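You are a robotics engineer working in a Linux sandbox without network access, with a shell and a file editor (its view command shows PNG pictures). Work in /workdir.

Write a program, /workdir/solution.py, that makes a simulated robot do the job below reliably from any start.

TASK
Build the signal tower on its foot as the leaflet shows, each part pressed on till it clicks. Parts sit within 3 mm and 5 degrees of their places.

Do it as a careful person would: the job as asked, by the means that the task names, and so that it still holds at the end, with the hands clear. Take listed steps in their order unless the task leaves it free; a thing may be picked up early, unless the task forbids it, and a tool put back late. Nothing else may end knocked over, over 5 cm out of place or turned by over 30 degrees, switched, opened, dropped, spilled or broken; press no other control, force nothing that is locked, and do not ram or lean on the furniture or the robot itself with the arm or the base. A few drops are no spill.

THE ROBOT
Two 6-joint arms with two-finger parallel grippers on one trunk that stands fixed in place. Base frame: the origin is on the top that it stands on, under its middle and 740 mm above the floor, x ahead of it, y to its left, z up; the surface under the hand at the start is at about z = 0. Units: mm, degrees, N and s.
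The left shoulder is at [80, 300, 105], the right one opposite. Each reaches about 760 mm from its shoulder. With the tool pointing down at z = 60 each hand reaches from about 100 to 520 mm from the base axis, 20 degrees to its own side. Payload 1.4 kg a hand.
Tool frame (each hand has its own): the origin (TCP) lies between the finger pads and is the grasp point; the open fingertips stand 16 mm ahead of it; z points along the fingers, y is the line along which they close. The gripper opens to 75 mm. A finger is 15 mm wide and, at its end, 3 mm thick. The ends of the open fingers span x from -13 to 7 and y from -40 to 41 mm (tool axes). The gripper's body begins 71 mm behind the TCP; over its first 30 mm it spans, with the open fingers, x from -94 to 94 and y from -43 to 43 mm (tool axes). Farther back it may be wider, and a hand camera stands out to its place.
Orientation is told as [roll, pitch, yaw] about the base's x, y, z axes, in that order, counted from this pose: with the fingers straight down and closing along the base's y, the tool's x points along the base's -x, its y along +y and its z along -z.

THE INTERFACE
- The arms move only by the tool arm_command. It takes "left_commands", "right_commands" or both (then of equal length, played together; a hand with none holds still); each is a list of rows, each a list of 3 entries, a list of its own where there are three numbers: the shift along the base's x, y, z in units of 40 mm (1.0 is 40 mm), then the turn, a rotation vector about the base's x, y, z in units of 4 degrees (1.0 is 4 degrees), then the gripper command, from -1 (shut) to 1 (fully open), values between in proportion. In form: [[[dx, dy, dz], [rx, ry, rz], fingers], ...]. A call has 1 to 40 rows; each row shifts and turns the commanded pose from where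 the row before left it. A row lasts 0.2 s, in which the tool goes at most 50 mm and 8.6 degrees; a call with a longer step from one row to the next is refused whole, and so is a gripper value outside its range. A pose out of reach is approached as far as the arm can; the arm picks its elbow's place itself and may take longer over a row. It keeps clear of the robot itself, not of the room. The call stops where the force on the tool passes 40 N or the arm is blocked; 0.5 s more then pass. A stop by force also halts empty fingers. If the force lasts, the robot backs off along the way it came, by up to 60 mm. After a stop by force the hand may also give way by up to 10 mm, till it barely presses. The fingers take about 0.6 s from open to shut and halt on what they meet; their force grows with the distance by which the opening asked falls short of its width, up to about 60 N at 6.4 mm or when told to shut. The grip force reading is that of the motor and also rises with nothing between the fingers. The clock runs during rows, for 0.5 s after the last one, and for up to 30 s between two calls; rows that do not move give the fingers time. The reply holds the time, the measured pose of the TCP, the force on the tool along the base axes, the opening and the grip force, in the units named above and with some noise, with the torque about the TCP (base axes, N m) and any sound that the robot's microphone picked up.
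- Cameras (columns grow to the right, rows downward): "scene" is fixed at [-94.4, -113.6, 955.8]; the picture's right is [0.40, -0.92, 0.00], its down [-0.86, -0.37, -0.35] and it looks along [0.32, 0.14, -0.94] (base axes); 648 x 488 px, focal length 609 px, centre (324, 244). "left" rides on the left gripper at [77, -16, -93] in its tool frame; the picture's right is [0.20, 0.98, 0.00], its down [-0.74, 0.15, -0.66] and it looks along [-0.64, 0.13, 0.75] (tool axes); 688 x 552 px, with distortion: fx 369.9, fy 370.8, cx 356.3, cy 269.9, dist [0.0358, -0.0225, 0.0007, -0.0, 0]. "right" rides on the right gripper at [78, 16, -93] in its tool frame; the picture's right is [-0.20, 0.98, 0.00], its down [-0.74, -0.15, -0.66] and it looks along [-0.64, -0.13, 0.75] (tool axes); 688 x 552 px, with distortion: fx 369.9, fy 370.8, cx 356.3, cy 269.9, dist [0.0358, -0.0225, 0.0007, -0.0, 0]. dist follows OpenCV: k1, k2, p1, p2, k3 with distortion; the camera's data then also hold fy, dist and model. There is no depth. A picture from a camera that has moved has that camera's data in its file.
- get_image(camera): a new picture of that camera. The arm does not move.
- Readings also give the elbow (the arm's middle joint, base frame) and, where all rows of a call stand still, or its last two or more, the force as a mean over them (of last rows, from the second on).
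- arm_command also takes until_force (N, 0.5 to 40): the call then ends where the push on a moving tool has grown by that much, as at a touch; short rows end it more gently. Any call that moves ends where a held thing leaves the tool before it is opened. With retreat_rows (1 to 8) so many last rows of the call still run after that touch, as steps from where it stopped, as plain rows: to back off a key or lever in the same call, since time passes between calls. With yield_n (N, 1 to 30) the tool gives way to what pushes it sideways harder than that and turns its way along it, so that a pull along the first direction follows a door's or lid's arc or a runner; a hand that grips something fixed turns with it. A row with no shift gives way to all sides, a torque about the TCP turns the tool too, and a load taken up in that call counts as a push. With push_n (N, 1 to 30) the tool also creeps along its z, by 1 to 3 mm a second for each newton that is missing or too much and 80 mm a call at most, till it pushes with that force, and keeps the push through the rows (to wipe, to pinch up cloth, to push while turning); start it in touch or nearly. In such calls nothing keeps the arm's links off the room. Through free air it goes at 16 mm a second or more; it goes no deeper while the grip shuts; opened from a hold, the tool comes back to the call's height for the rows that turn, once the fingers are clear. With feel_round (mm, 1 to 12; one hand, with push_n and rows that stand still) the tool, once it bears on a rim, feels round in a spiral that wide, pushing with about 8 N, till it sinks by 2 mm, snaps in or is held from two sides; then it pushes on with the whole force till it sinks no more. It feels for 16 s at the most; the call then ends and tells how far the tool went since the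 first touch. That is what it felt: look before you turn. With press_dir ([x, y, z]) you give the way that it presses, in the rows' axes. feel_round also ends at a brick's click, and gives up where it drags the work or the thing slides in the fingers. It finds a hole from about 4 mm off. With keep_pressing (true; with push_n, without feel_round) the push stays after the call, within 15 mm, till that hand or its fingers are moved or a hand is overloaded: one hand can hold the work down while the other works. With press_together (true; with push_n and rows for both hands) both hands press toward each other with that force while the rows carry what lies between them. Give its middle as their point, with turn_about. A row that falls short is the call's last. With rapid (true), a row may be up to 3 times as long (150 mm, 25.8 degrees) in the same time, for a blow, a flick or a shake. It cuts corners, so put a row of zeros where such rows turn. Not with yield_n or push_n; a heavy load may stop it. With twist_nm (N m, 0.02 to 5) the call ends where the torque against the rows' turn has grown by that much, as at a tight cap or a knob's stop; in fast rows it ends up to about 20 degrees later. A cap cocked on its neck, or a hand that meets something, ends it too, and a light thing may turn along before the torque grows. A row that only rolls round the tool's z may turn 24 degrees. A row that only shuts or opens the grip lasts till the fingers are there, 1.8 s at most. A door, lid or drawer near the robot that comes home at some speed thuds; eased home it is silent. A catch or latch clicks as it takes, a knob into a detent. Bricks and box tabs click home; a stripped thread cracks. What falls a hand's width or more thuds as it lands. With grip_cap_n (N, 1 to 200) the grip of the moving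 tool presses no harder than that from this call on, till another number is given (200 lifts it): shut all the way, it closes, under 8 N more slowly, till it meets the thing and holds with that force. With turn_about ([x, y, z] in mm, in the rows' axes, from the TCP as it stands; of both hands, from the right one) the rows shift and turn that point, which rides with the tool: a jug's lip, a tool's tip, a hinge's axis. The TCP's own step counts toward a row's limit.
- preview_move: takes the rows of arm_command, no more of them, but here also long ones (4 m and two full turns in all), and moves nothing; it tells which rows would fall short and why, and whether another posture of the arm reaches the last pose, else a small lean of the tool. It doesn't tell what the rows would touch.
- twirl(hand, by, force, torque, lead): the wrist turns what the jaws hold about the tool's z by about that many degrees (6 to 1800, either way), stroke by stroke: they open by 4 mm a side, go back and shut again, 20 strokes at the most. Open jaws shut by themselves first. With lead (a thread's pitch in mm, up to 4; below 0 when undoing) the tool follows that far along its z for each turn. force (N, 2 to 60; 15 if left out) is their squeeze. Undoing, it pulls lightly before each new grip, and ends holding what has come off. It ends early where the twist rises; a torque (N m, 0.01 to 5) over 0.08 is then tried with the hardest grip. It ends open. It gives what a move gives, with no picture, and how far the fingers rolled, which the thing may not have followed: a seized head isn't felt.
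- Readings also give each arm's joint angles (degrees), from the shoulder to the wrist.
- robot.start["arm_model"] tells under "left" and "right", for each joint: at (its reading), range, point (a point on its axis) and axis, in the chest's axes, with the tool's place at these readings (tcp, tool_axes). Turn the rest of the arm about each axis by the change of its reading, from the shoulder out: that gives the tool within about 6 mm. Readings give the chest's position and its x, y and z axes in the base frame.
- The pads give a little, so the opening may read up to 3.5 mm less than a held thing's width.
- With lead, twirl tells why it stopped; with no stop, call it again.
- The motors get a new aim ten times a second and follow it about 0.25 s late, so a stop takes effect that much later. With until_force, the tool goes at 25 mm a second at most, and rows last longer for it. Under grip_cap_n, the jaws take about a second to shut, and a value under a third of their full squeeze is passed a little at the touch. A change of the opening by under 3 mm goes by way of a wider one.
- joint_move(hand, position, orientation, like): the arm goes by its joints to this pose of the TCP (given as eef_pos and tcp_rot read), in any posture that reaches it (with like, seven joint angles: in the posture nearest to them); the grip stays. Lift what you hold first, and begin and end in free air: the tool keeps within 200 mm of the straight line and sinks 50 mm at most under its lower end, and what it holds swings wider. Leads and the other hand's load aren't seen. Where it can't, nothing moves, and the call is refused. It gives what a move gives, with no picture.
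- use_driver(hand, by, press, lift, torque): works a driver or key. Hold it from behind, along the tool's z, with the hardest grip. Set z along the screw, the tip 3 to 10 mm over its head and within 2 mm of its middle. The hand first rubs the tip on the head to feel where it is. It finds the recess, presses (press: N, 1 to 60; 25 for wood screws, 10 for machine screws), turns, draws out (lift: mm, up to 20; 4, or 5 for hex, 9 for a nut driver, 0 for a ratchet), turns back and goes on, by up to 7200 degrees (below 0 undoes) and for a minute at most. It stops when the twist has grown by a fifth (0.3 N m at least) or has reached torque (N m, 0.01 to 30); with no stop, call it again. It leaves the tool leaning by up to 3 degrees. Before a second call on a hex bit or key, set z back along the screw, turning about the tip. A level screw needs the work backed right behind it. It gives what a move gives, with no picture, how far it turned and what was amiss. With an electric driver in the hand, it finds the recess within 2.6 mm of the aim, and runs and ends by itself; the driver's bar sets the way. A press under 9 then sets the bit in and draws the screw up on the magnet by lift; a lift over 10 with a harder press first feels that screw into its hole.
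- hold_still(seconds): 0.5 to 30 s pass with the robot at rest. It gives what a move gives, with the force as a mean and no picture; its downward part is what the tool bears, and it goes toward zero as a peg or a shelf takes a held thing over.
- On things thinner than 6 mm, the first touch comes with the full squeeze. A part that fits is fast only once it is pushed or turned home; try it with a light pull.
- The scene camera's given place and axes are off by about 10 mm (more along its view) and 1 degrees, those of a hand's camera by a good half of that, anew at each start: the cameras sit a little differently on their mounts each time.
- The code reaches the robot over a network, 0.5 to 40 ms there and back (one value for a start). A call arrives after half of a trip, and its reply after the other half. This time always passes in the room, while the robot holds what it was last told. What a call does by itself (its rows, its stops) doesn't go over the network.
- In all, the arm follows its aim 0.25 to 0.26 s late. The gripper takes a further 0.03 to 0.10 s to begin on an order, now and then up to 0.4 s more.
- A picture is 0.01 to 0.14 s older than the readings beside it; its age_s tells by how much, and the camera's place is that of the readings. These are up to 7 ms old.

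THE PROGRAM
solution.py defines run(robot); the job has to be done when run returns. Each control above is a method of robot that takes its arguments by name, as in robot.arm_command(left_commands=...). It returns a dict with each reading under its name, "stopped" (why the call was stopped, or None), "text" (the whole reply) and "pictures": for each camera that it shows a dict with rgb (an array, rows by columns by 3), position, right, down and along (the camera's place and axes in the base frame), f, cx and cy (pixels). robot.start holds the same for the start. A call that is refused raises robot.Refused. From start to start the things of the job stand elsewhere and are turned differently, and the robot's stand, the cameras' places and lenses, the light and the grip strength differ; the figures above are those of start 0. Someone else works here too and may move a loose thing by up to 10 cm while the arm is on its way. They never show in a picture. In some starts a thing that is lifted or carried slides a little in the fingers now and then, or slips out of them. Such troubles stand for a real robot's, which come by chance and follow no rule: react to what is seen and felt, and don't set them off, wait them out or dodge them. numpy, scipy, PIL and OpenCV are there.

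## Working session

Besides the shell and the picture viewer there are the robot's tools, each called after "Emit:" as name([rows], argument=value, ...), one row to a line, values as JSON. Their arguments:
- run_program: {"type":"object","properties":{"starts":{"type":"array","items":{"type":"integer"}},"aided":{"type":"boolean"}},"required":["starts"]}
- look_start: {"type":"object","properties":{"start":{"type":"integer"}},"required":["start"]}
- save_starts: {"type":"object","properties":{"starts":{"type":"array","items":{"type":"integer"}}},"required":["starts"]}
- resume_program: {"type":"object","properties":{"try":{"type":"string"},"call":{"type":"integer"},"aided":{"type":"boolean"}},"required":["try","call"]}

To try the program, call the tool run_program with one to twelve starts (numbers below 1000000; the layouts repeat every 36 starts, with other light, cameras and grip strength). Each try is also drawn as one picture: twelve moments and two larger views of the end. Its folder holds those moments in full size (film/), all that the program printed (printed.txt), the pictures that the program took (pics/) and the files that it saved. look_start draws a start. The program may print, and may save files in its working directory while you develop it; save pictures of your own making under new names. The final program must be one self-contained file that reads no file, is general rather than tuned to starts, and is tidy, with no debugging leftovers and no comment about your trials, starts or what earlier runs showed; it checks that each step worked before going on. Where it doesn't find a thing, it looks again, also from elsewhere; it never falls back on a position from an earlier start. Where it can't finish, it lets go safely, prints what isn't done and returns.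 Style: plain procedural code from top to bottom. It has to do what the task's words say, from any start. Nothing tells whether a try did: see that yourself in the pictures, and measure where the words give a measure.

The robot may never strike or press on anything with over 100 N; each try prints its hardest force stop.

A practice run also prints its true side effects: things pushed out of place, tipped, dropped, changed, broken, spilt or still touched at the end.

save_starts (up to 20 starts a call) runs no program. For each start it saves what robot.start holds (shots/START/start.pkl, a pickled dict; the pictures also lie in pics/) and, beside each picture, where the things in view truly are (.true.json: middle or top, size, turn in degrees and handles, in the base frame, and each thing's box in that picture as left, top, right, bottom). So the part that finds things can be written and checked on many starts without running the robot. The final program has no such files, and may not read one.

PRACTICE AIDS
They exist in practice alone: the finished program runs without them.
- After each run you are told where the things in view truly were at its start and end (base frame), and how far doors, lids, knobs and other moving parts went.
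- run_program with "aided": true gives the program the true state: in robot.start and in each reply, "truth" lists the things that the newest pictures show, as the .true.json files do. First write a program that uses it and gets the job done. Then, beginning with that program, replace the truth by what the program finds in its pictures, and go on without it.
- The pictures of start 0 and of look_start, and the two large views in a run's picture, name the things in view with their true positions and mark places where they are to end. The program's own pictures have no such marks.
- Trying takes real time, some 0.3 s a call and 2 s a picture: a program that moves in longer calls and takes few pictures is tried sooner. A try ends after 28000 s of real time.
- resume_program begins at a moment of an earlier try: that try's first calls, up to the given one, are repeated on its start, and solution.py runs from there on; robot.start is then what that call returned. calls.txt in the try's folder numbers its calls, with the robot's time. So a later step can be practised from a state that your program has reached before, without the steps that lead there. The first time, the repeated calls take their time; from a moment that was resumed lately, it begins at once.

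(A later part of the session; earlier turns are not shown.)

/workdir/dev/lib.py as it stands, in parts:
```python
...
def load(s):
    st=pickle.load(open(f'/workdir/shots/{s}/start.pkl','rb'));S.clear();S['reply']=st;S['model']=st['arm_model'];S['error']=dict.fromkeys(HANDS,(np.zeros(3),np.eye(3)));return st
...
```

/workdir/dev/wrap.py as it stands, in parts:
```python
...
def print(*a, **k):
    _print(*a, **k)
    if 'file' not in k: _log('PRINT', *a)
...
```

```bash
cd /workdir && cat src/e_move.py src/f_look.py
```

```text
# ---------------------------------------------------------------- moving

def reading(hand):
    """The TCP and the tool's axes as the motors tell them."""
    R = Rotation.from_euler('xyz', S['reply'][hand + '_tcp_rot'], degrees=True).as_matrix() @ DOWN
    return np.array(S['reply'][hand + '_eef_pos']), R


def pose(hand):
    """The TCP and the tool's axes, set right by what the hand's camera saw last."""
    (p, R), (offset, bend) = reading(hand), S['error'][hand]
    return p + offset, R @ bend


def ask(control, **arguments):
    """Calls a control of the robot, and notes the joints that are heard to click home or to let go."""
    try:
        reply = getattr(S['robot'], control)(**arguments)
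    except S['robot'].Refused as refusal:
        raise RuntimeError(f'the robot refused a call: {refusal}') from None
    S['sounds'] += re.findall('snap|pop', ' '.join(re.findall('heard:(.*)', reply['text'])))
    return reply


def clicks():
    return S['sounds'].count('snap')


def halted():
    """Why the last call ended short of its aim, if it did."""
    return S['reply']['stopped'] or 'out of reach' in S['reply']['text'] and 'out of reach'


def send(hand, shifts, turns):
    """Plays rows of shifts and turns, and checks that the arm got through with what it holds."""
    grip = 2 * S['grip'][hand] / OPEN - 1
    rows = [[(shift / 40).tolist(), (spin / 4).tolist(), grip] for shift, spin in zip(shifts, turns)]
    S['hand'] = hand
    for first in range(0, len(rows), 40):
        S['reply'] = ask('arm_command', **{hand + '_commands': rows[first:first + 40]})
        if S['held'] and S['held']['hand'] == hand and S['reply'][hand + '_finger_gap'] < 8:
            lost, S['held'] = S['held']['name'], None
            raise RuntimeError(f'the {lost} slipped out of the fingers')
        if halted():
            raise RuntimeError(f'the {hand} arm stopped: {halted()}')


def nudge(hand, shift, spin=(0, 0, 0), pace=15):
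    """Moves the commanded pose in a straight line, by at most pace a row."""
    count = 1 + int(max(norm(shift) / pace, norm(spin) / 4))
    send(hand, [np.divide(shift, count)] * count, [np.divide(spin, count)] * count)


def reach(hand, p, R, within=1.5, pace=15):
    """Goes straight to a pose, and makes up for what the soft joints fall short or overshoot."""
    p_now, R_now = pose(hand)
    nudge(hand, p - p_now, turn_of(R @ R_now.T), pace)
    extra = np.zeros(3)
    for attempt in range(6):
        miss = p - pose(hand)[0]
        if norm(miss[:2]) < within and abs(miss[2]) < max(within, 1.2):
            return
        if norm(miss) > 15 or S['reply'][hand + '_force'][2] > 12:
            raise RuntimeError(f'something holds the {hand} hand back')
        if attempt < 5:
            nudge(hand, 0.7 * miss, pace=1.5)
            extra += 0.7 * miss
    if norm(extra) > 3:
        nudge(hand, -0.7 * extra, pace=2)       # the hand does not follow, so it must not go on pushing


def fingers(hand, gap):
    S['grip'][hand] = gap
    send(hand, np.zeros((3, 3)), np.zeros((3, 3)))


def go_to_angles(hand, goal):
    held = S['held'] if S['held'] and S['held']['hand'] == hand else None
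    load = None
    if held:
        P = np.vstack([circle(15, z, 15)[:, :3] for z in (10, kind_of(held['name'])['height'] - 10)])
        load = np.c_[P @ held['R'].T + held['p'], np.full(len(P), 10)]
    path = route(hand, goal, load)
    if path is None:
        raise RuntimeError(f'the {hand} arm has no clear way')
    _, _, p, R = forward(hand, path)
    effort = np.maximum(norm(np.diff(p, axis=0)) / 28, norm(turn_of(R[1:] @ R[:-1].transpose(0, 2, 1))) / 6)
    progress = np.r_[0, np.cumsum(effort + 1e-6)]
    times = np.linspace(0, progress[-1], 2 + int(progress[-1]))
    _, _, p, R = forward(hand, np.transpose([np.interp(times, progress, column) for column in path.T]))
    p[0], R[0] = pose(hand)
    send(hand, np.diff(p, axis=0), turn_of(R[1:] @ R[:-1].transpose(0, 2, 1)))


def park(hand):
    if norm((joint_angles(hand) - S['park'][hand]) * REACH_OF_JOINTS) > 30:
        go_to_angles(hand, S['park'][hand])


def travel(hand, p, yaw, lean):
    """Takes the fingertips to a point above the low things, with the other arm out of the way."""
    S['stance'] = hand, p, yaw, lean
    park(other_hand(hand))
    R = attitude(yaw, lean)
    angles, slack = inverse(hand, (p - R @ PAD)[None], R[None])
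    if slack[0] < 0:
        raise RuntimeError(f'the {hand} hand does not reach {p.round()}')
    go_to_angles(hand, angles[0])


# ---------------------------------------------------------------- looking

# Corners of a finger (x, y beyond its pad, z), and its edges that the hand's camera shows:
# (corner, corner, 1 on the camera's side or -1 on the other, number of points).
FINGER = np.array([[4.9, 17.3, -36.1], [4.5, 7.3, -11], [4.2, 2.6, 16.8], [3.3, 0.1, 16.9], [-7.8, 0.6, 18],
                   [-20.7, 0.7, 4], [-43.5, 2.2, -21.2], [-6.6, -0.1, 16.3], [-19, -0.1, 2], [-36.7, 1.1, -17.7]])
FINGER_EDGES = [(0, 1, 1, 14), (1, 2, 1, 12), (2, 3, 1, 3), (3, 7, 1, 4), (7, 8, 1, 10), (8, 9, 1, 10),
                (0, 1, -1, 14), (1, 2, -1, 12), (2, 3, -1, 3), (3, 4, -1, 5), (4, 5, -1, 10), (5, 6, -1, 8)]


def fit_fingers(hand, picture):
    """Fits the outline of the open fingers: the share of it that lies on edges, and the view in the tool frame."""
    view, (p, R) = view_of(picture), reading(hand)
    view.update(p=(view['p'] - p) @ R, R=view['R'] @ R)
    E = []
    for a, b, side, count in FINGER_EDGES:
        side *= HANDS[hand]
        edge = line(FINGER[a], FINGER[b], norm(FINGER[b] - FINGER[a]) / (count + 0.1))
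        edge[:, 1] += S['reply'][hand + '_finger_gap'] / 2
        E.append(edge * [1, side, 1, -side, -1, -side])
    E = np.vstack(E)

    def moved(x):
        return dict(view, p=view['p'] + x[:3] @ view['R'], R=turn(x[3:]) @ view['R'])

    def fitted(x):
        stiffness = 1 / np.array([4, 4, 8, 0.5, 0.5, 0.5]) ** 2
        for span in (6, 4, 3, 2, 2, 1.5):
            uv, normal = edge_pixels(moved(x), E)
            offset, strength = nearest_edges(view, uv, normal, span)
            J = np.transpose([((project(moved(x + d), E[:, :3]) - uv) * normal).sum(1) for d in np.eye(6) / 100]) * 100
            weight = np.clip(strength / 0.15, 0, 1) ** 2 / (1 + (offset / (0.4 * span)) ** 2)
            x = x + np.linalg.solve(J.T @ (J * weight[:, None]) + np.diag(stiffness),
                                    J.T @ (weight * offset) - stiffness * x)
        return np.mean((np.abs(offset) < 1) & (strength > 0.03)), moved(x)

    normal, grey, starts = edge_pixels(view, E)[1], view['image'].mean(2), []
    for depth in range(-24, 25, 3):
        shifts = np.array([(x, y, depth) for x in np.arange(-16, 16.1, 0.8) for y in np.arange(-16, 16.1, 0.8)])
        uv = project(view, E[:, :3] - (shifts @ view['R'])[:, None])
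        scores = np.clip(sample(grey, uv + 3 * normal) - sample(grey, uv - 3 * normal), -0.1, 0.2).mean(1)
        starts.append((scores.max(), np.r_[shifts[scores.argmax()], 0, 0, 0]))
    return max((fitted(x) for _, x in sorted(starts, key=lambda start: -start[0])[:4]), key=lambda fit: fit[0])


def calibrate(hand):
    """Finds where the hand's camera truly sits in the tool frame."""
    fits = []
    while len(fits) < 4 and not any(share > 0.85 for share, _ in fits):
        if fits:
            nudge(hand, (-30, 0, 10), (0, -5, 0))
        fits.append(fit_fingers(hand, ask('get_image', camera=hand)['pictures'][hand]))
    _, view = max(fits, key=lambda fit: fit[0])
    S['mount'][hand] = view['p'], view['R']


def on_hand(view, hand):
    """The view with its camera where the hand now is."""
    (p, R), (place, axes) = pose(hand), S['mount'][hand]
    return dict(view, p=p + R @ place, R=axes @ R.T)


def look(hand):
    return on_hand(view_of(ask('get_image', camera=hand)['pictures'][hand]), hand)


def level(hand, fit, known, axes):
    """Sets the hand's pose right by a fitted upright thing whose place is known along some axes; gives that place."""
    (p, R), (offset, bend) = pose(hand), S['error'][hand]
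    righting = between(fit['R'][:, 2], UP)
    place = p + righting @ (fit['p'] - p)
    shift = (known - place) * axes
    S['error'][hand] = offset + shift, turn(turn_of(bend @ R.T @ righting @ R))
    return place + shift


def note(found):
    """Takes sightings of parts on the table into the map."""
    done = ORDER[:S['built']] + ([S['held']['name']] if S['held'] else [])
    for name, (score, p) in found.items():
        news = name not in S['parts'] and all(norm(q - p) > 35 for q in S['parts'].values())
        if name not in done and norm(p - S['foot']) > 55 and (score > 0.85 or news):
            S['parts'] = {other: q for other, q in S['parts'].items() if norm(q - p) > 35}
            S['parts'][name] = p


def table_only(view, hands):
    """The view without the robot, the leaflets and the tower."""
    view = without_robot(view, hands)
    for board in S['boards']:
        view = masked(view, board_corners(board))
    return masked(view, np.vstack([circle(RADIUS, z, 8)[:, :3] for z in (0, tower_height(S['built']))]) + S['foot'])


def scene_view():
    view = view_of(ask('get_image', camera='scene')['pictures']['scene'])
    return dict(view, p=view['p'] + S['scene shift'])


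def scan_scene():
    """Adds to the map what the scene camera shows, except where a hand has seen better."""
    found = find_parts(table_only(scene_view(), list(HANDS)), *TABLE)
    note({name: (score, p) for name, (score, p) in found.items()
          if not any(name == wrong and norm(p - q) < 30 for wrong, q in S['not there'])})


def scan_below(hand, view):
    p = pose(hand)[0][:2]
    note(find_parts(table_only(view, [hand]), p - 230, p + 230))


def is_part(view, name, fit):
    """Whether a fitted thing has this part's colour, and suits its shape better than any other."""
    kind = name.split()[-1]
    if kind in ('lamp', 'lens') and judge(view, kind, fit['p'], True).get(name, 0) < 0.5:
        return False
    rivals = [locate(view, KINDS[other], fit['p'], np.eye(3), 16, 6) for other in USUAL_EDGES if other != kind]
    return all(rival['score'] < 1.15 * fit['score'] for rival in rivals)


def see_part(hand, view, name, span):
    """Measures a part on the table with the hand's camera, and gives its place."""
    fit = locate(view, kind_of(name), S['parts'][name], np.eye(3), span, 6 if span > 10 else 2)
    if fit['share'] < 0.45 or span > 10 and not is_part(view, name, fit):
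        S['not there'].append((name, S['parts'].pop(name)))
        scan_below(hand, view)
        raise RuntimeError(f'the {name} is not where it was')
    S['parts'][name] = level(hand, fit, np.zeros(3), UP)
    return S['parts'][name]


def without_part(view, name, fit):
    r, low, high = kind_of(name)['solids'][0]
    return masked(view, np.vstack([circle(r + 1, z)[:, :3] for z in (low - 1, high)]) @ fit['R'].T + fit['p'])


def near_or_far(view, name, p, R, span):
    """Fits a part close to where it should be, unless one that has slid or tipped suits the picture clearly better."""
    fit = locate(view, kind_of(name), p, R, span, span / 2)
    if fit['share'] < 0.65:
        far = locate(view, kind_of(name), p, R, 16, 12)
        if far['score'] > 1.12 * fit['score']:
            return far
    return fit


def see_held(hand, view):
    """Measures how the part sits in the fingers; gives the view without it."""
    held, (p, R) = S['held'], pose(hand)
    fit = near_or_far(view, held['name'], p + R @ held['p'], R @ held['R'], 4)
    if fit['share'] < 0.45:
        raise RuntimeError(f"the {held['name']} does not show between the fingers")
    held.update(p=(fit['p'] - p) @ R, R=turn(turn_of(R.T @ fit['R'])))
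    return without_part(view, held['name'], fit)


def see_tower(hand, view, count, span, levels=4):
    """Measures the top of a tower of so many parts, and sets the hand's pose right by it."""
    seat, shape = S['foot'] + seat_height(count) * UP, tower_shape(count, levels)
    fit = locate(view, shape, seat, turn(S['foot yaw'] * UP), span, 6 if span > 10 else 1.5)
    if fit['share'] < 0.55 and span < 25:
        return see_tower(hand, view, count, 2.5 * span, levels)
    if fit['share'] < 0.55:
        fit = max(fit, locate(view, shape, seat, np.eye(3), 120, 6), key=lambda fit: fit['score'])
    if fit['share'] < (0.55 if count else 0.43):        # the bare foot is grey on grey
        raise RuntimeError('the top of the tower does not show')
    if 'marks' in shape:
        S['foot yaw'] = turn_of(fit['R'])[2]
    return level(hand, fit, seat, 1)


def sway(before, now):
    """How far the tower's top has bent aside between two pictures of the scene camera; zero where too little shows."""
    top, bottom = seat_height(S['built']), seat_height(0)
    P = np.vstack([circle(RADIUS + 2, z, 1)[:, :3] for z in range(bottom, max(seat_height(S['built'] - 1), 30))])
    P = P[P @ unit((before['p'] - S['foot']) * [1, 1, 0]) > -6] + S['foot']
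    P = P[in_sight(before, project(before, P))]
    if len(P) < 500:
        return np.zeros(3)
    uv, lever = project(before, P), (P[:, 2:] - bottom) / (top - bottom)
    moves = [project(before, P + lever * direction / 2) - uv for direction in np.eye(3)[:2]]
    J = np.array([(sample(before['image'], uv - move) - sample(before['image'], uv + move)).ravel() for move in moves])
    change = now['image'] - before['image']
    change = sample(change - np.median(change, (0, 1)), uv).ravel()
    return np.r_[np.linalg.solve(J @ J.T + 0.5 * np.eye(2), J @ change), 0]
```

```bash
cd /workdir && python3 - <<'E'
import cv2,numpy as np,glob,json
fs=sorted(glob.glob('runs/072_start383/pics/*_left.png'))
fs=[f for f in fs if 49<=int(f.split('/')[-1][:3])<=120]
ims=[]
for f in fs:
    im=cv2.imread(f); im=cv2.resize(im,(430,345)); cv2.putText(im,f.split('/')[-1],(5,20),0,0.6,(0,255,255),2); ims.append(im)
    j=json.load(open(f[:-4]+'.json'))
    print(f[-12:], np.round(j['position'],1))
while len(ims)%4: ims.append(ims[0]*0)
cv2.imwrite('dev/v.png',np.vstack([np.hstack(ims[i:i+4]) for i in range(0,len(ims),4)]))
print(j.keys())
E
```

```text
049_left.png [167.2  28.2 148.9]
051_left.png [166.9  30.8 118.9]
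053_left.png [167.1  31.7  90. ]
058_left.png [166.7  34.1 148.4]
060_left.png [218.8 -46.8 151.3]
063_left.png [215.7 -47.1 130.5]
065_left.png [213.8 -48.6 125.5]
067_left.png [213.9 -48.5 119.3]
076_left.png [214.  -49.6 117.1]
085_left.png [215.4 -50.7 119.6]
094_left.png [214.6 -49.1 116.8]
102_left.png [253.2 -29.4 147.6]
105_left.png [253.3 -31.2 130.9]
107_left.png [253.6 -32.4 124.3]
111_left.png [252.7 -31.1 118.3]
113_left.png [252.9 -32.4 120.5]
120_left.png [254.  -36.6 145.9]
dict_keys(['position', 'right', 'down', 'along', 'f', 'cx', 'cy', 'fy', 'dist', 'model', 'age_s'])
```

View /workdir/dev/v.png

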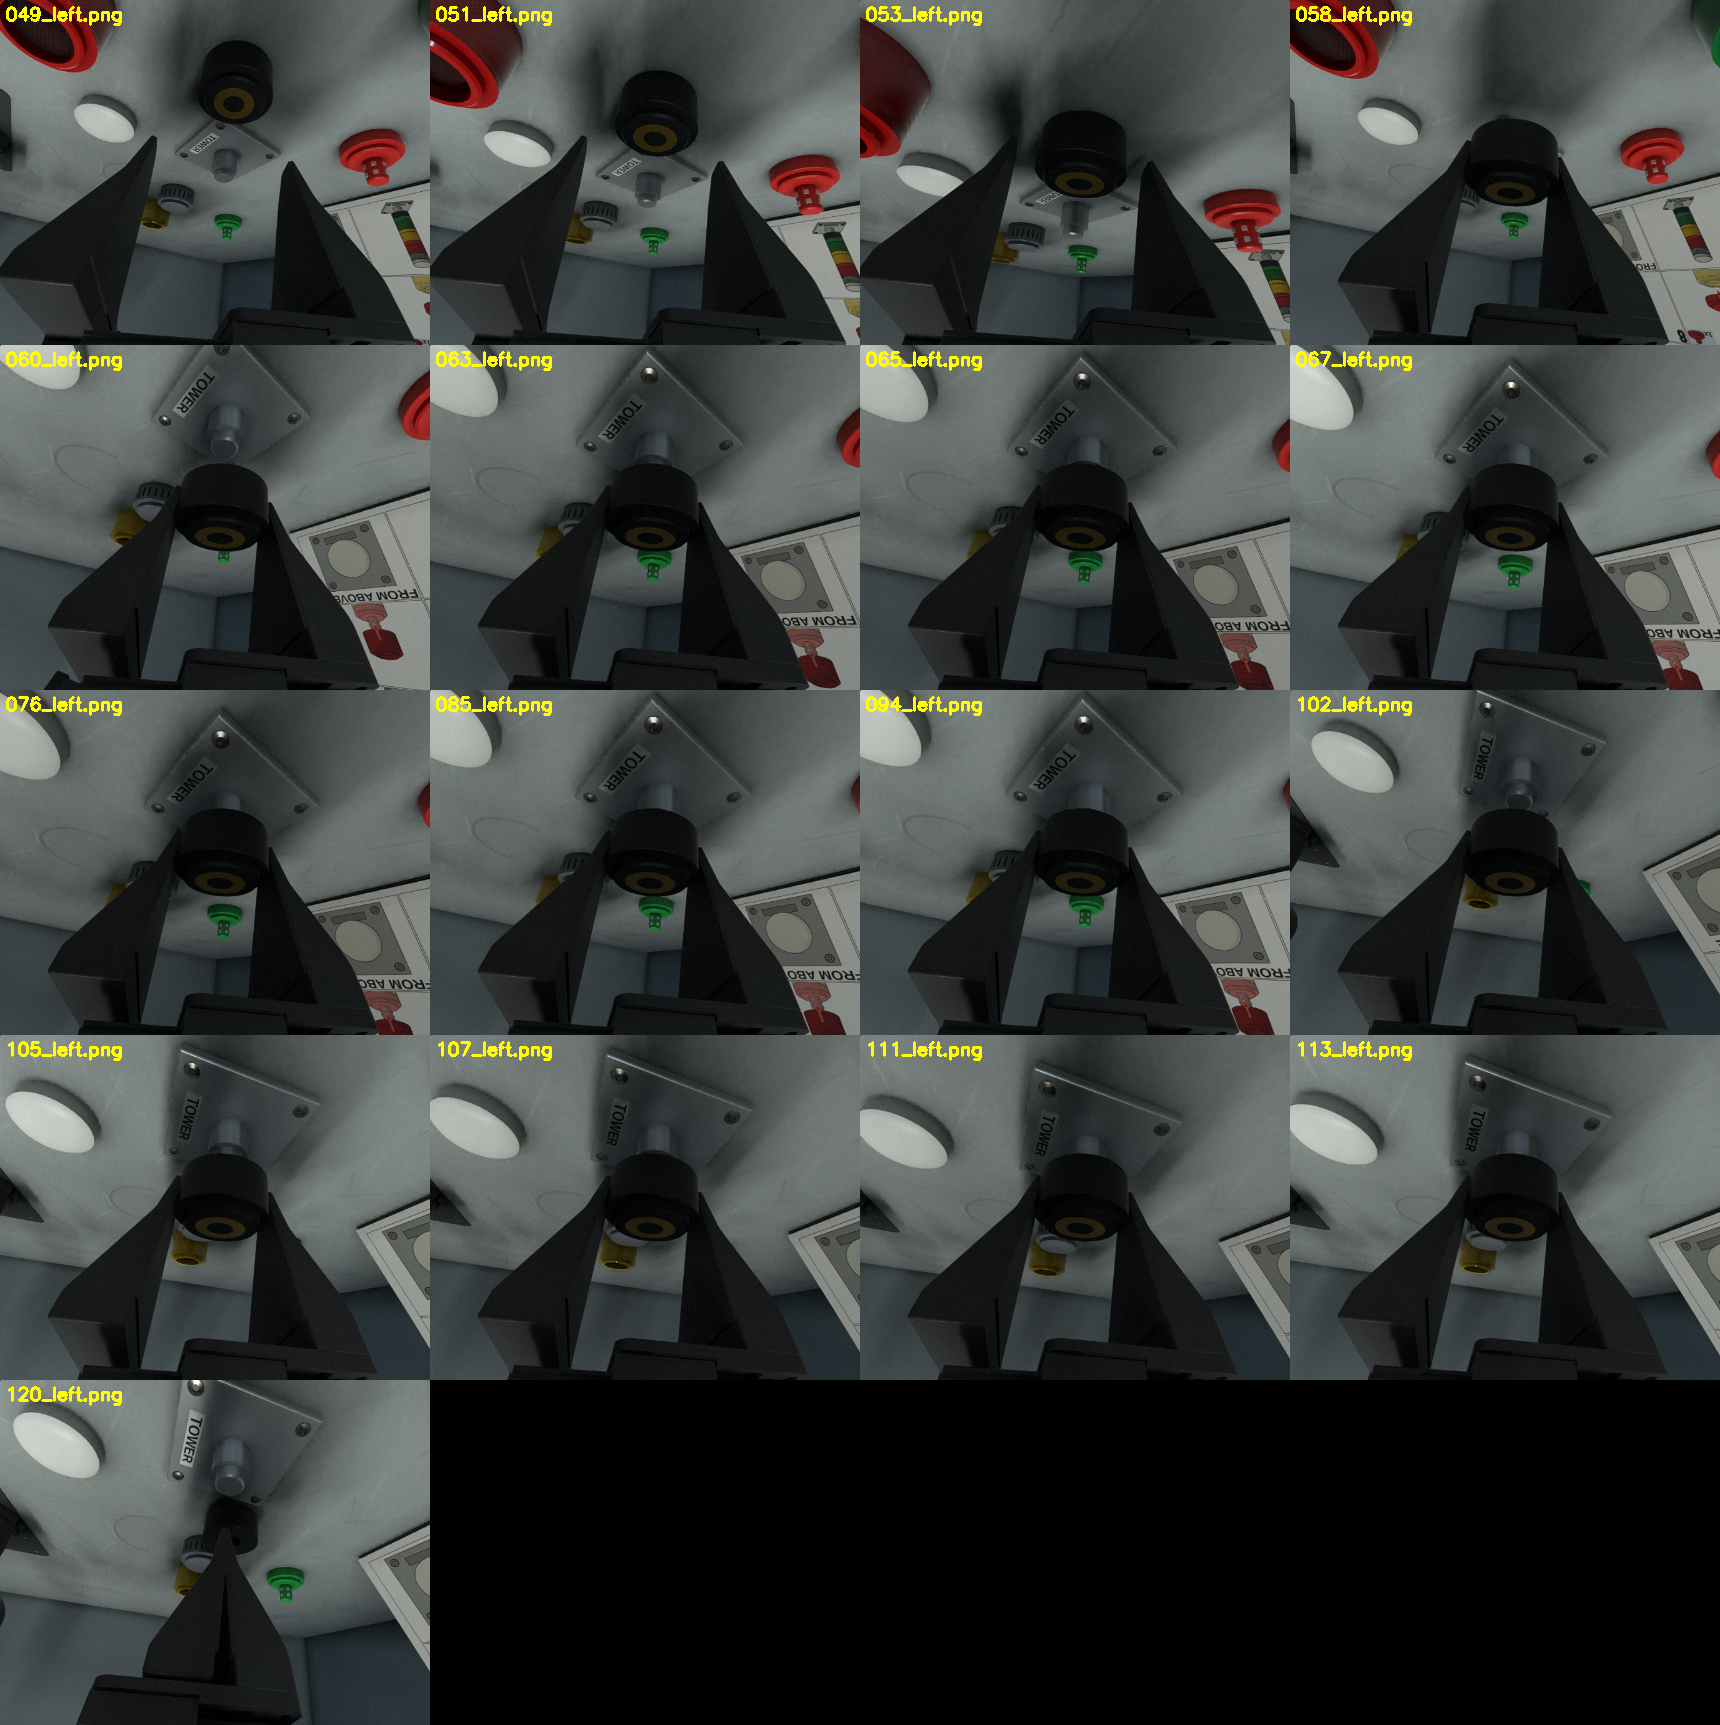

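```bash
cd /workdir && cp solution.py dev/final_v11.py && cat dev/wrap.py && cat dev/lg && cat src/c_fit.py && python3 dev/build.py
```

```text
# ======================= development wrapper
import pickle, time, traceback
_D = dict(calls=0, pics=0, looks=[], cps={})
_f = lambda a, n=1: str(np.round(np.asarray(a, float), n).tolist()).replace(', ', ',')
def _log(*a):
    with open('log.txt', 'a') as o: print(f"[{_D['calls']}]", *a, file=o)
def _snap(): return pickle.dumps({k: v for k, v in S.items() if k not in ('robot', 'reply')})
class _Spy:
    def __init__(s, r): s.r = r; s.start = r.start; s.Refused = r.Refused
    def __getattr__(s, n):
        def call(**k):
            out = getattr(s.r, n)(**k); _D['calls'] += 1
            if n == 'get_image':
                _D['pics'] += 1
                _D['looks'].append(dict(call=_D['calls'], cam=k['camera'], S=_snap(), pic={a: b for a, b in out['pictures'][k['camera']].items() if a != 'rgb'},
                    jpg=cv2.imencode('.png', out['pictures'][k['camera']]['rgb'])[1], truth=out.get('truth'), reply={a: b for a, b in S['reply'].items() if a not in ('pictures', 'truth', 'arm_model')}))
                with open('looks.pkl', 'ab') as o: pickle.dump(_D['looks'].pop(), o)
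                t = [(x['name'][:9], x['centre'], x['foot_top_z'][0], x['tilt']) for x in out.get('truth') or [] if 'foot' in S and 'tilt' in x and norm(np.array(x['centre'][:2]) - S['foot'][:2]) < 45 and k['camera'] != 'scene']
                _log('   pic', k['camera'], *sorted(t, key=lambda x: x[2])[-2:])
            elif n == 'arm_command':
                h = 'left' if 'left_commands' in k else 'right'
                extra = [l[:200] for l in out['text'].split('\n') if not l.startswith(('left_', 'right_', 'chest', 'time_s')) and 'joints allow' not in l]
                _log('   mv', h[0], len(k[h + '_commands']), _f(40 * np.sum([r[0] for r in k[h + '_commands']], 0)), '>', _f(out[h + '_eef_pos']), _f(out[h + '_tcp_rot']), 'F', _f(out[h + '_force']), 'g', out[h + '_finger_gap'], *extra)
                if extra and not extra == ['heard: snap']: print(f"[{_D['calls']}]", *extra)
            elif n == 'hold_still':
                _log('   hold F', _f(out[S['hand'] + '_force']), *[l for l in out['text'].split('\n') if 'heard' in l])
            return out
        return call
def _trace(name, after=None, before=None):
    if name not in globals(): return
    fn = globals()[name]
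    def w(*a, **k):
        if before: before(*a, **k)
        out = fn(*a, **k)
        if after: after(out, *a, **k)
        return out
    globals()[name] = w
def _cp():
    _D['cps'][_D['calls']] = _snap(); pickle.dump(_D['cps'], open('cps.pkl', 'wb'))
def _rel(h):
    if not S['held']: return ''
    p, R = pose(h)
    return 'off ' + _f(p + R @ S['held']['p'] - S['foot'] - seat_height(S['built']) * UP) + ' tilt ' + _f(np.degrees((R @ S['held']['R'][:, 2])[:2]))
_err = lambda h: f"err {_f(S['error'][h][0])} bend {_f(turn_of(S['error'][h][1]))}"
_trace('locate', lambda o, v, sh, p, R, *a: _log('  locate', a, 'share %.2f %.1f' % (o['share'], o['score']), 'd', _f(o['p'] - p), 'tilt', _f(np.degrees((o['R'][:, 2] - R[:, 2])[:2]))))
_trace('see_part', lambda o, h, v, n, s: _log('  see_part', n, _f(o), _err(h)))
_trace('see_held', lambda o, h, *a: _log('  held', _f(S['held']['p']), _f(np.degrees(S['held']['R'][:2, 2]))))
_trace('see_tower', lambda o, h, *a: _log('  tower', _err(h), _rel(h)))
_trace('sway', lambda o, *a: (_log('  sway', _f((o @ turn(bearing(S['hand'], S['foot']) * UP))[:2], 2)), _D.setdefault('sw', []).append(_f((o @ turn(bearing(S['hand'], S['foot']) * UP))[:2], 2))))
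_trace('fit_fingers', lambda o, h, p: _log('  calib', h, '%.2f' % o[0], _f(o[1]['p'])))
_trace('note', lambda o, f: _log('  note', *[f'{n}:{s:.2f}{_f(p[:2], 0)}' for n, (s, p) in f.items()]))
for _n in ('survey', 'search', 'pick', 'mount', 'press', 'grasp', 'see_top', 'back_off', 'put_down', 'park', 'travel', 'refasten', 'push', 'reseat', 'recover', 'fasten', 'lay_up', 'stand_up'):
    _trace(_n, before=lambda *a, _n=_n: (_log(_n.upper(), *[_f(x) if isinstance(x, (np.ndarray, float)) else x for x in a if not isinstance(x, dict) and np.ndim(x) < 2]), _cp()))
_trace('next_step', before=lambda: (_cp(), _log('STEP built', S['built'], 'snaps', clicks(), 'pops', S['sounds'].count('pop'))))
_run = run
_print = print
def print(*a, **k):
    _print(*a, **k)
    if 'file' not in k: _log('PRINT', *a)
def run(robot):
    t = time.time()
    try:
        if RESUME:
            S.update(pickle.loads(RESUME)); _D['calls'] = RESUME_CALL
            S.setdefault('surveyed', RESUME_CALL > 12); S.setdefault('to repair', []); S.setdefault('foot yaw', 0); S.setdefault('unheard', 0); S.setdefault('patience', 26); S.setdefault('sounds', ['pop'] * S.get('pops', 0) + ['snap'] * S.get('snaps', 0))
            S['robot'] = _Spy(robot); S['reply'] = robot.start
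            if 'left_eef_pos' not in robot.start: S['reply'] = robot.hold_still(seconds=0.5)
            exec(RESUME_CODE, globals())
        else:
            _run(_Spy(robot))
    finally:
        _print('END built', S.get('built'), 'snaps', S.get('sounds',[]).count('snap'), 'pops', S.get('sounds',[]).count('pop'), 'calls', _D['calls'], 'pics', _D['pics'], 'real %.0f' % (time.time() - t), 'cpu %.0f' % time.process_time())
#!/bin/bash
# lg RUN from to
grep -v "^\[[0-9]*\]   note${4:+\|$4}" runs/$1*/log.txt | awk -F'[][]' -v a=$2 -v b=$3 '$2>=a && $2<=b' | uniq | cut -c1-${W:-210}
# ---------------------------------------------------------------- fitting shapes to pictures

def view_of(picture):
    """A picture with its camera, ready for measuring."""
    u, _, vt = np.linalg.svd(np.array([picture['right'], picture['down'], picture['along']], float))
    image = cv2.GaussianBlur(np.log(picture['rgb'].astype(np.float32) + 25), (0, 0), 0.8)
    return dict(image=image, mask=np.zeros(image.shape[:2], np.float32),
                p=np.array(picture['position'], float), R=u @ vt,
                f=np.array([picture['f'], picture.get('fy', picture['f'])]),
                c=np.array([picture['cx'], picture['cy']]) - 0.5,
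                dist=np.array(picture.get('dist', np.zeros(5)), float))


def project(view, P):
    Q = (P - view['p']) @ view['R'].T
    x, y = Q[..., 0] / np.maximum(Q[..., 2], 5), Q[..., 1] / np.maximum(Q[..., 2], 5)
    k1, k2, p1, p2, k3 = view['dist']
    r2 = np.minimum(x * x + y * y, 2)
    k = 1 + r2 * (k1 + r2 * (k2 + r2 * k3))
    bent = [x * k + 2 * p1 * x * y + p2 * (r2 + 2 * x * x), y * k + p1 * (r2 + 2 * y * y) + 2 * p2 * x * y]
    return np.stack(bent, -1) * view['f'] + view['c']


def sample(image, uv, outside=None):
    """The image's values at any array of pixel positions."""
    flat = uv.reshape(-1, 2).astype(np.float32)
    grid = np.vstack([flat, np.zeros((-len(flat) % 1024, 2), np.float32)]).reshape(-1, 1024, 2)
    border = cv2.BORDER_REPLICATE if outside is None else cv2.BORDER_CONSTANT
    out = cv2.remap(image, grid, None, cv2.INTER_LINEAR, borderMode=border, borderValue=outside or 0)
    return out.reshape(-1, *image.shape[2:])[:len(flat)].reshape(*uv.shape[:-1], *image.shape[2:])


def in_sight(view, uv):
    return sample(view['mask'], uv, outside=1) < 0.01


def masked(view, P):
    """The view with the hull of these points blanked out."""
    mask = view['mask'].copy()
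    cv2.fillConvexPoly(mask, cv2.convexHull(project(view, P).astype(np.int32)), 1)
    return dict(view, mask=mask)


def circle(r, z, step=2.0, x=0, y=0):
    """Points (x, y, z) and tangents along a level circle."""
    t = np.linspace(0, 2 * np.pi, max(int(2 * np.pi * r / step), 8), endpoint=False)
    return np.c_[x + r * np.cos(t), y + r * np.sin(t), 0 * t + z, -np.sin(t), np.cos(t), 0 * t]


def line(a, b, step=2.0):
    d = np.subtract(b, a)
    count = max(int(norm(d) / step), 1)
    return np.c_[a + np.outer((np.arange(count) + 0.5) / count, d), np.tile(unit(d), (count, 1))]


def polygon(corners, step):
    return np.vstack([line(corners[i - 1], corners[i], step) for i in range(len(corners))])


def tower_shape(count, levels=4):
    """The top levels of a tower of so many parts, with its origin on the next seat."""
    names = (['foot'] + ORDER[:count])[-levels:]
    shape = dict(solids=[], rings=[])
    z = -sum(kind_of(name)['rise'] for name in names)
    for name in names:
        kind, shown = kind_of(name), None if name == names[-1] else 1
        shape['solids'] += [(r, low + z, high + z) for r, low, high in kind['solids'][:shown]]
        shape['rings'] += [(r, height + z) for r, height in kind['rings'][:shown]]
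        if name == 'foot':
            corners = np.array([(1, 1), (-1, 1), (-1, -1), (1, -1)])
            screws = [circle(4.45, z + 6.2, 1.5, *(32.5 * corner)) for corner in corners]
            plate = polygon(np.c_[39.7 * corners, np.full(4, z + 5.8)], 4)
            label = polygon(np.c_[corners * [4.6, 20.4] - [28.3, 0], np.full(4, z + 6)], 3)
            shape['marks'] = np.vstack(screws + [plate, label])
        z += kind['rise']
    return shape


def with_dome(E, eye, step, radius, height, middle):
    """Edge points with the skyline of a flattened ball on top of them, less those that the ball hides."""
    scale, rim = np.array([radius, radius, height]), E[:, 2].max()
    e = (eye - middle * UP) / scale
    skyline = circle(np.sqrt(1 - 1 / (e @ e)), 1 / norm(e), step / radius).reshape(-1, 2, 3)
    skyline = skyline @ between(UP, unit(e)).T * scale
    skyline = np.c_[skyline[:, 0] + middle * UP, unit(skyline[:, 1])]
    shown = (E[:, 2] < rim) | (E[:, :2] @ eye[:2] > 0) | ((E[:, :3] - middle * UP) / scale @ e > 1)
    return np.vstack([E[shown], skyline[skyline[:, 2] > rim]])


def outline(shape, eye, step):
    """Points and tangents of the edges of a shape that show from eye (in the shape's own frame)."""
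    lines = [circle(r, z, step) for r, z in shape['rings']] + [shape.get('marks', np.zeros((0, 6)))]
    for r, low, high in shape['solids']:
        half = np.arccos(r / max(norm(eye[:2]), r))
        for t in np.arctan2(eye[1], eye[0]) + np.array([-half, half]):
            x, y = r * np.cos(t), r * np.sin(t)
            lines.append(line((x, y, low + 0.5), (x, y, high - 0.5), step))
    E = np.vstack(lines)
    if 'dome' in shape:
        E = with_dome(E, eye, step, *shape['dome'])
    P, ray = E[:, :3], eye - E[:, :3] + 1e-6
    a, b = norm(ray[:, :2]) ** 2, (ray[:, :2] * P[:, :2]).sum(1)
    shown = np.ones(len(E), bool)
    for r, low, high in shape['solids']:
        root = np.sqrt(np.maximum(b * b - a * (norm(P[:, :2]) ** 2 - (r - 0.3) ** 2), 0))
        ends = (np.array([[low + 0.1], [high - 0.3]]) - P[:, 2]) / ray[:, 2]
        enter = np.maximum(np.maximum((-b - root) / a, ends.min(0)), 1e-3)
        shown &= np.minimum((root - b) / a, ends.max(0)) < enter + 1e-3
    return E[shown]


def edge_pixels(view, E):
    """Where these edge points are in the picture, and the normals of the edges there."""
    uv = project(view, E[:, :3])
    along = unit(project(view, E[:, :3] + 0.2 * E[:, 3:]) - uv)
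    return uv, along[:, ::-1] * [1, -1]


def placed(view, shape, p, R, step=2.0):
    """The edge points of a shape at a pose that are in sight: in space, in pixels, and their normals."""
    E = outline(shape, (view['p'] - p) @ R, step)
    E = np.c_[E[:, :3] @ R.T + p, E[:, 3:] @ R.T]
    uv, normal = edge_pixels(view, E)
    keep = in_sight(view, uv)
    return E[keep, :3], uv[keep], normal[keep]


def nearest_edges(view, uv, normal, reach):
    """For each pixel, how far along its normal the best edge lies, and how strong that is."""
    offsets = np.arange(-reach - 1.5, reach + 1.6, 0.5)
    across = uv[:, None] + normal[:, None] * offsets[:, None]
    along = normal[:, None, ::-1] * [1, -1]
    profile = sum(sample(view['image'], across + s * along) for s in (-1.5, 0, 1.5)) / 3
    slope, offsets = norm(profile[:, 2:] - profile[:, :-2]), offsets[2:-2]
    before, here, after = slope[:, :-2], slope[:, 1:-1], slope[:, 2:]
    worth = np.sqrt(here) * ((here >= after) & (here > before)) * np.exp(-0.5 * (offsets / (0.6 * reach + 0.5)) ** 2)
    best = np.arange(len(uv)), worth.argmax(1)
    curve = np.minimum(before[best] - 2 * here[best] + after[best], -1e-6)
    offset = offsets[best[1]] + 0.25 * np.clip((before[best] - after[best]) / curve, -1, 1)
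    return offset, here[best] * (worth[best] > 0)


def refine(view, shape, p, R, guess, spread, step=2.0):
    """Draws a shape onto the picture's edges; spread tells how far each number of the pose may be from the guess."""
    stiffness = 1 / np.array(spread, float) ** 2
    for reach in (2.5, 2, 1.5, 1.5, 1.5):
        P, uv, normal = placed(view, shape, p, R, step)
        if len(P) < 20:
            return dict(p=p, R=R, share=0, score=0)
        offset, strength = nearest_edges(view, uv, normal, reach)
        moves = np.array([0 * P + e for e in np.eye(3)] + [np.cross(e, P - p) * np.pi / 180 for e in R.T])
        J = ((project(view, P + 0.1 * moves) - uv) * normal).sum(2).T * 10
        back, x = np.r_[guess[0] - p, turn_of(R.T @ guess[1])], np.zeros(6)
        for _ in range(6):
            weight = 0.5 * np.clip(strength / 0.1, 0, 1) ** 2 / (1 + ((offset - J @ x) / (0.5 * reach)) ** 2) ** 2
            x = np.linalg.solve(J.T @ (J * weight[:, None]) + np.diag(stiffness),
                                J.T @ (weight * offset) + stiffness * back)
        p, R = p + x[:3], R @ turn(x[3:])
    miss = np.abs(offset - J @ x)
    votes = np.sqrt(np.minimum(strength / 0.25, 1)) / (1 + (miss / 0.75) ** 2)
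    return dict(p=p, R=R, share=np.mean((miss < 0.9) & (strength > 0.025)),
                score=(votes.sum() - 0.3 * stiffness @ (back - x) ** 2) / np.sqrt(len(P)))


def edge_scores(view, image, uv, normal, reach):
    """From -1 to 1: how well the picture's edges run across these normals."""
    along = normal[..., ::-1] * [1, -1]
    good, bad = (norm(sample(image, uv + reach * d) - sample(image, uv - reach * d)) for d in (normal, along))
    return (good - bad) / (good + bad + 0.06) * in_sight(view, uv)


def rough_places(view, shape, p, R, span, depth):
    """The few places within span sideways and depth along its axis where a shape suits the picture best."""
    P, _, normal = placed(view, shape, p, R, 3.0)
    if len(P) < 15:
        return []
    pitch = max(2, span / 60)
    steps = np.arange(-span, span + 0.1, pitch)
    shifts = np.array([(x, y, z) for z in np.linspace(-depth, depth, 1 + 2 * int(np.ceil(depth / 9)))
                       for x in steps for y in steps if x * x + y * y <= span * span]) @ R.T
    pixels = pitch * view['f'][0] / norm(p - view['p'])
    image = cv2.GaussianBlur(view['image'], (0, 0), max(0.35 * pixels, 0.3))
    scores = edge_scores(view, image, project(view, P + shifts[:, None]), normal, max(pixels / 2, 1)).mean(1)
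    places = []
    while len(places) < 5 and scores.max() > -1:
        places.append(p + shifts[scores.argmax()])
        scores[norm(np.cross(p + shifts - places[-1], unit(places[-1] - view['p']))) < 3 * pitch] = -1
    return places


def edge_windows(view):
    """For eight directions and each pixel, the window round it of how much an edge runs across that direction."""
    gx, gy = cv2.Sobel(view['image'], -1, 1, 0, ksize=1), cv2.Sobel(view['image'], -1, 0, 1, ksize=1)
    xx, xy, yy = ((a * b) @ np.ones(3, np.float32) for a, b in ((gx, gx), (gx, gy), (gy, gy)))
    maps = []
    for t in np.arange(8) * np.pi / 4:
        bias = (xx - yy) / 2 * float(np.cos(t)) + xy * float(np.sin(t))
        slope = np.sqrt(np.abs((xx + yy) / 2 + bias)) - np.sqrt(np.abs((xx + yy) / 2 - bias))
        ridge = np.sqrt(np.clip((slope - cv2.GaussianBlur(np.maximum(slope, 0), (0, 0), 2)) / 0.15, 0, 1))
        maps.append(np.pad(cv2.GaussianBlur(ridge, (0, 0), 0.8) * (1 - view['mask']), WINDOW))
    return np.lib.stride_tricks.sliding_window_view(np.array(maps), (2 * WINDOW + 1,) * 2, axis=(1, 2))


def close_poses(view, windows, shape, p, R, depth, tilt):
    """Tries a shape at all distances, tilts and small shifts near a pose: the best (score, p, R) of each distance."""
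    P, _, normal = placed(view, shape, p, R, 3.0)
    if len(P) < 15:
        return []
    direction = np.round(np.arctan2(normal[:, 1], normal[:, 0]) * 8 / np.pi).astype(int) % 8
    steps, middle = np.linspace(-tilt, tilt, 7), P.mean(0)
    spins = max(tilt, 2) * np.array([-0.67, 0, 0.67]) if 'marks' in shape else [0]
    turns = turn([R @ (a, b, c) for a in steps for b in steps for c in spins if np.hypot(a, b) < 1.1 * tilt])
    poses = []
    for far in np.linspace(-depth, depth, 11):
        centre = middle + far * unit(middle - view['p'])
        uv = project(view, centre + (P - middle) @ turns.transpose(0, 2, 1))
        uv = np.clip(uv.round(), 0, np.subtract(view['mask'].shape[::-1], 1)).astype(int)
        scores = np.array([windows[direction, v, u].sum(0) for u, v in uv.transpose(0, 2, 1)])
        k, v, u = np.unravel_index(scores.argmax(), scores.shape)
        ray = unit(centre - view['p'])
        moves = unit(view['R'][:2] - np.outer(view['R'][:2] @ ray, ray))
        shift = np.linalg.solve((project(view, centre + moves) - project(view, centre)).T, [u - WINDOW, v - WINDOW])
        poses.append((scores.max() / np.sqrt(len(P)), centre + shift @ moves + turns[k] @ (p - middle), turns[k] @ R))
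    return poses


def locate(view, shape, p, R, span, tilt):
    """The best fit of a shape that lies within span (mm) and tilt (degrees) of a guessed pose."""
    windows, depth = edge_windows(view), min(span, 18)
    places = rough_places(view, shape, p, R, span, depth) if span > 6 else []
    poses = sum((close_poses(view, windows, shape, place, R, depth, tilt) for place in places + [p]), [])
    fits = [refine(view, shape, *start[1:], (p, R), [span / 4] * 3 + [tilt / 4] * 2 + [2])
            for start in sorted(poses, key=lambda start: -start[0])[:5]]
    return max(fits, key=lambda fit: fit['score'], default=dict(p=p, R=R, share=0, score=0))
```

Emit:
run_program(starts=[383], aided=true)

```text
start 383: the program ran to its end; ended at 413 s after 388 calls; force stops 0; side effects: none; picture: runs/073_start383/film.png
truly, at the start (base frame, mm): black terminal base middle [227.0, -53.0, 15.0], turned 82.0 degrees; green lamp unit middle [169.0, -258.0, 19.0], turned 92.0 degrees; green lens middle [278.0, 63.0, 19.0], turned -22.0 degrees; yellow lamp unit middle [99.0, 164.0, 19.0], turned -121.0 degrees; yellow lens middle [297.0, -338.0, 19.0], turned 152.0 degrees; red lamp unit middle [368.0, -28.0, 19.0], turned -78.0 degrees; red lens middle [124.0, -79.0, 19.0], turned 111.0 degrees; grey buzzer middle [294.0, -261.0, 14.0], turned 93.0 degrees; white top cap middle [169.0, -165.0, 9.0], turned 18.0 degrees; orange finger pin middle [320.0, 305.0, 24.0], turned -90.0 degrees; orange finger pin middle [320.0, 345.0, 24.0], turned -90.0 degrees; orange finger pin middle [320.0, 385.0, 24.0], turned -90.0 degrees; orange finger pin middle [320.0, 425.0, 24.0], turned -90.0 degrees; leaflet middle [549.0, 570.0, 133.0], turned -90.0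 degrees; leaflet middle [559.0, 0.0, 133.0], turned -91.0 degrees
truly, at the end (base frame, mm): black terminal base middle [280.0, -130.0, 41.0], turned 84.0 degrees; green lamp unit middle [280.0, -130.0, 69.0], turned 138.0 degrees; green lens middle [280.0, -130.0, 81.0], turned -43.0 degrees; yellow lamp unit middle [280.0, -130.0, 113.0], turned 162.0 degrees; yellow lens middle [280.0, -130.0, 125.0], turned -102.0 degrees; red lamp unit middle [280.0, -130.0, 158.0], turned -52.0 degrees; red lens middle [280.0, -130.0, 169.0], turned 90.0 degrees; grey buzzer middle [280.0, -130.0, 196.0], turned 119.0 degrees; white top cap middle [280.0, -130.0, 213.0], turned 51.0 degrees; brass air fitting middle [225.0, 362.0, 20.0], turned -90.0 degrees; brass air fitting middle [225.0, 408.0, 20.0], turned -90.0 degrees; orange finger pin middle [320.0, 385.0, 24.0], turned -90.0 degrees; orange finger pin middle [320.0, 345.0, 24.0], turned -90.0 degrees; orange finger pin middle [320.0, 305.0, 24.0], turned -90.0 degrees; leaflet middle [549.0, 570.0, 133.0], turned -90.0 degrees; leaflet middle [559.0, 0.0, 133.0], turned -91.0 degrees
the tower is built
END built 9 snaps 9 pops 0 calls 388 pics 114 real 715 cpu 76
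```

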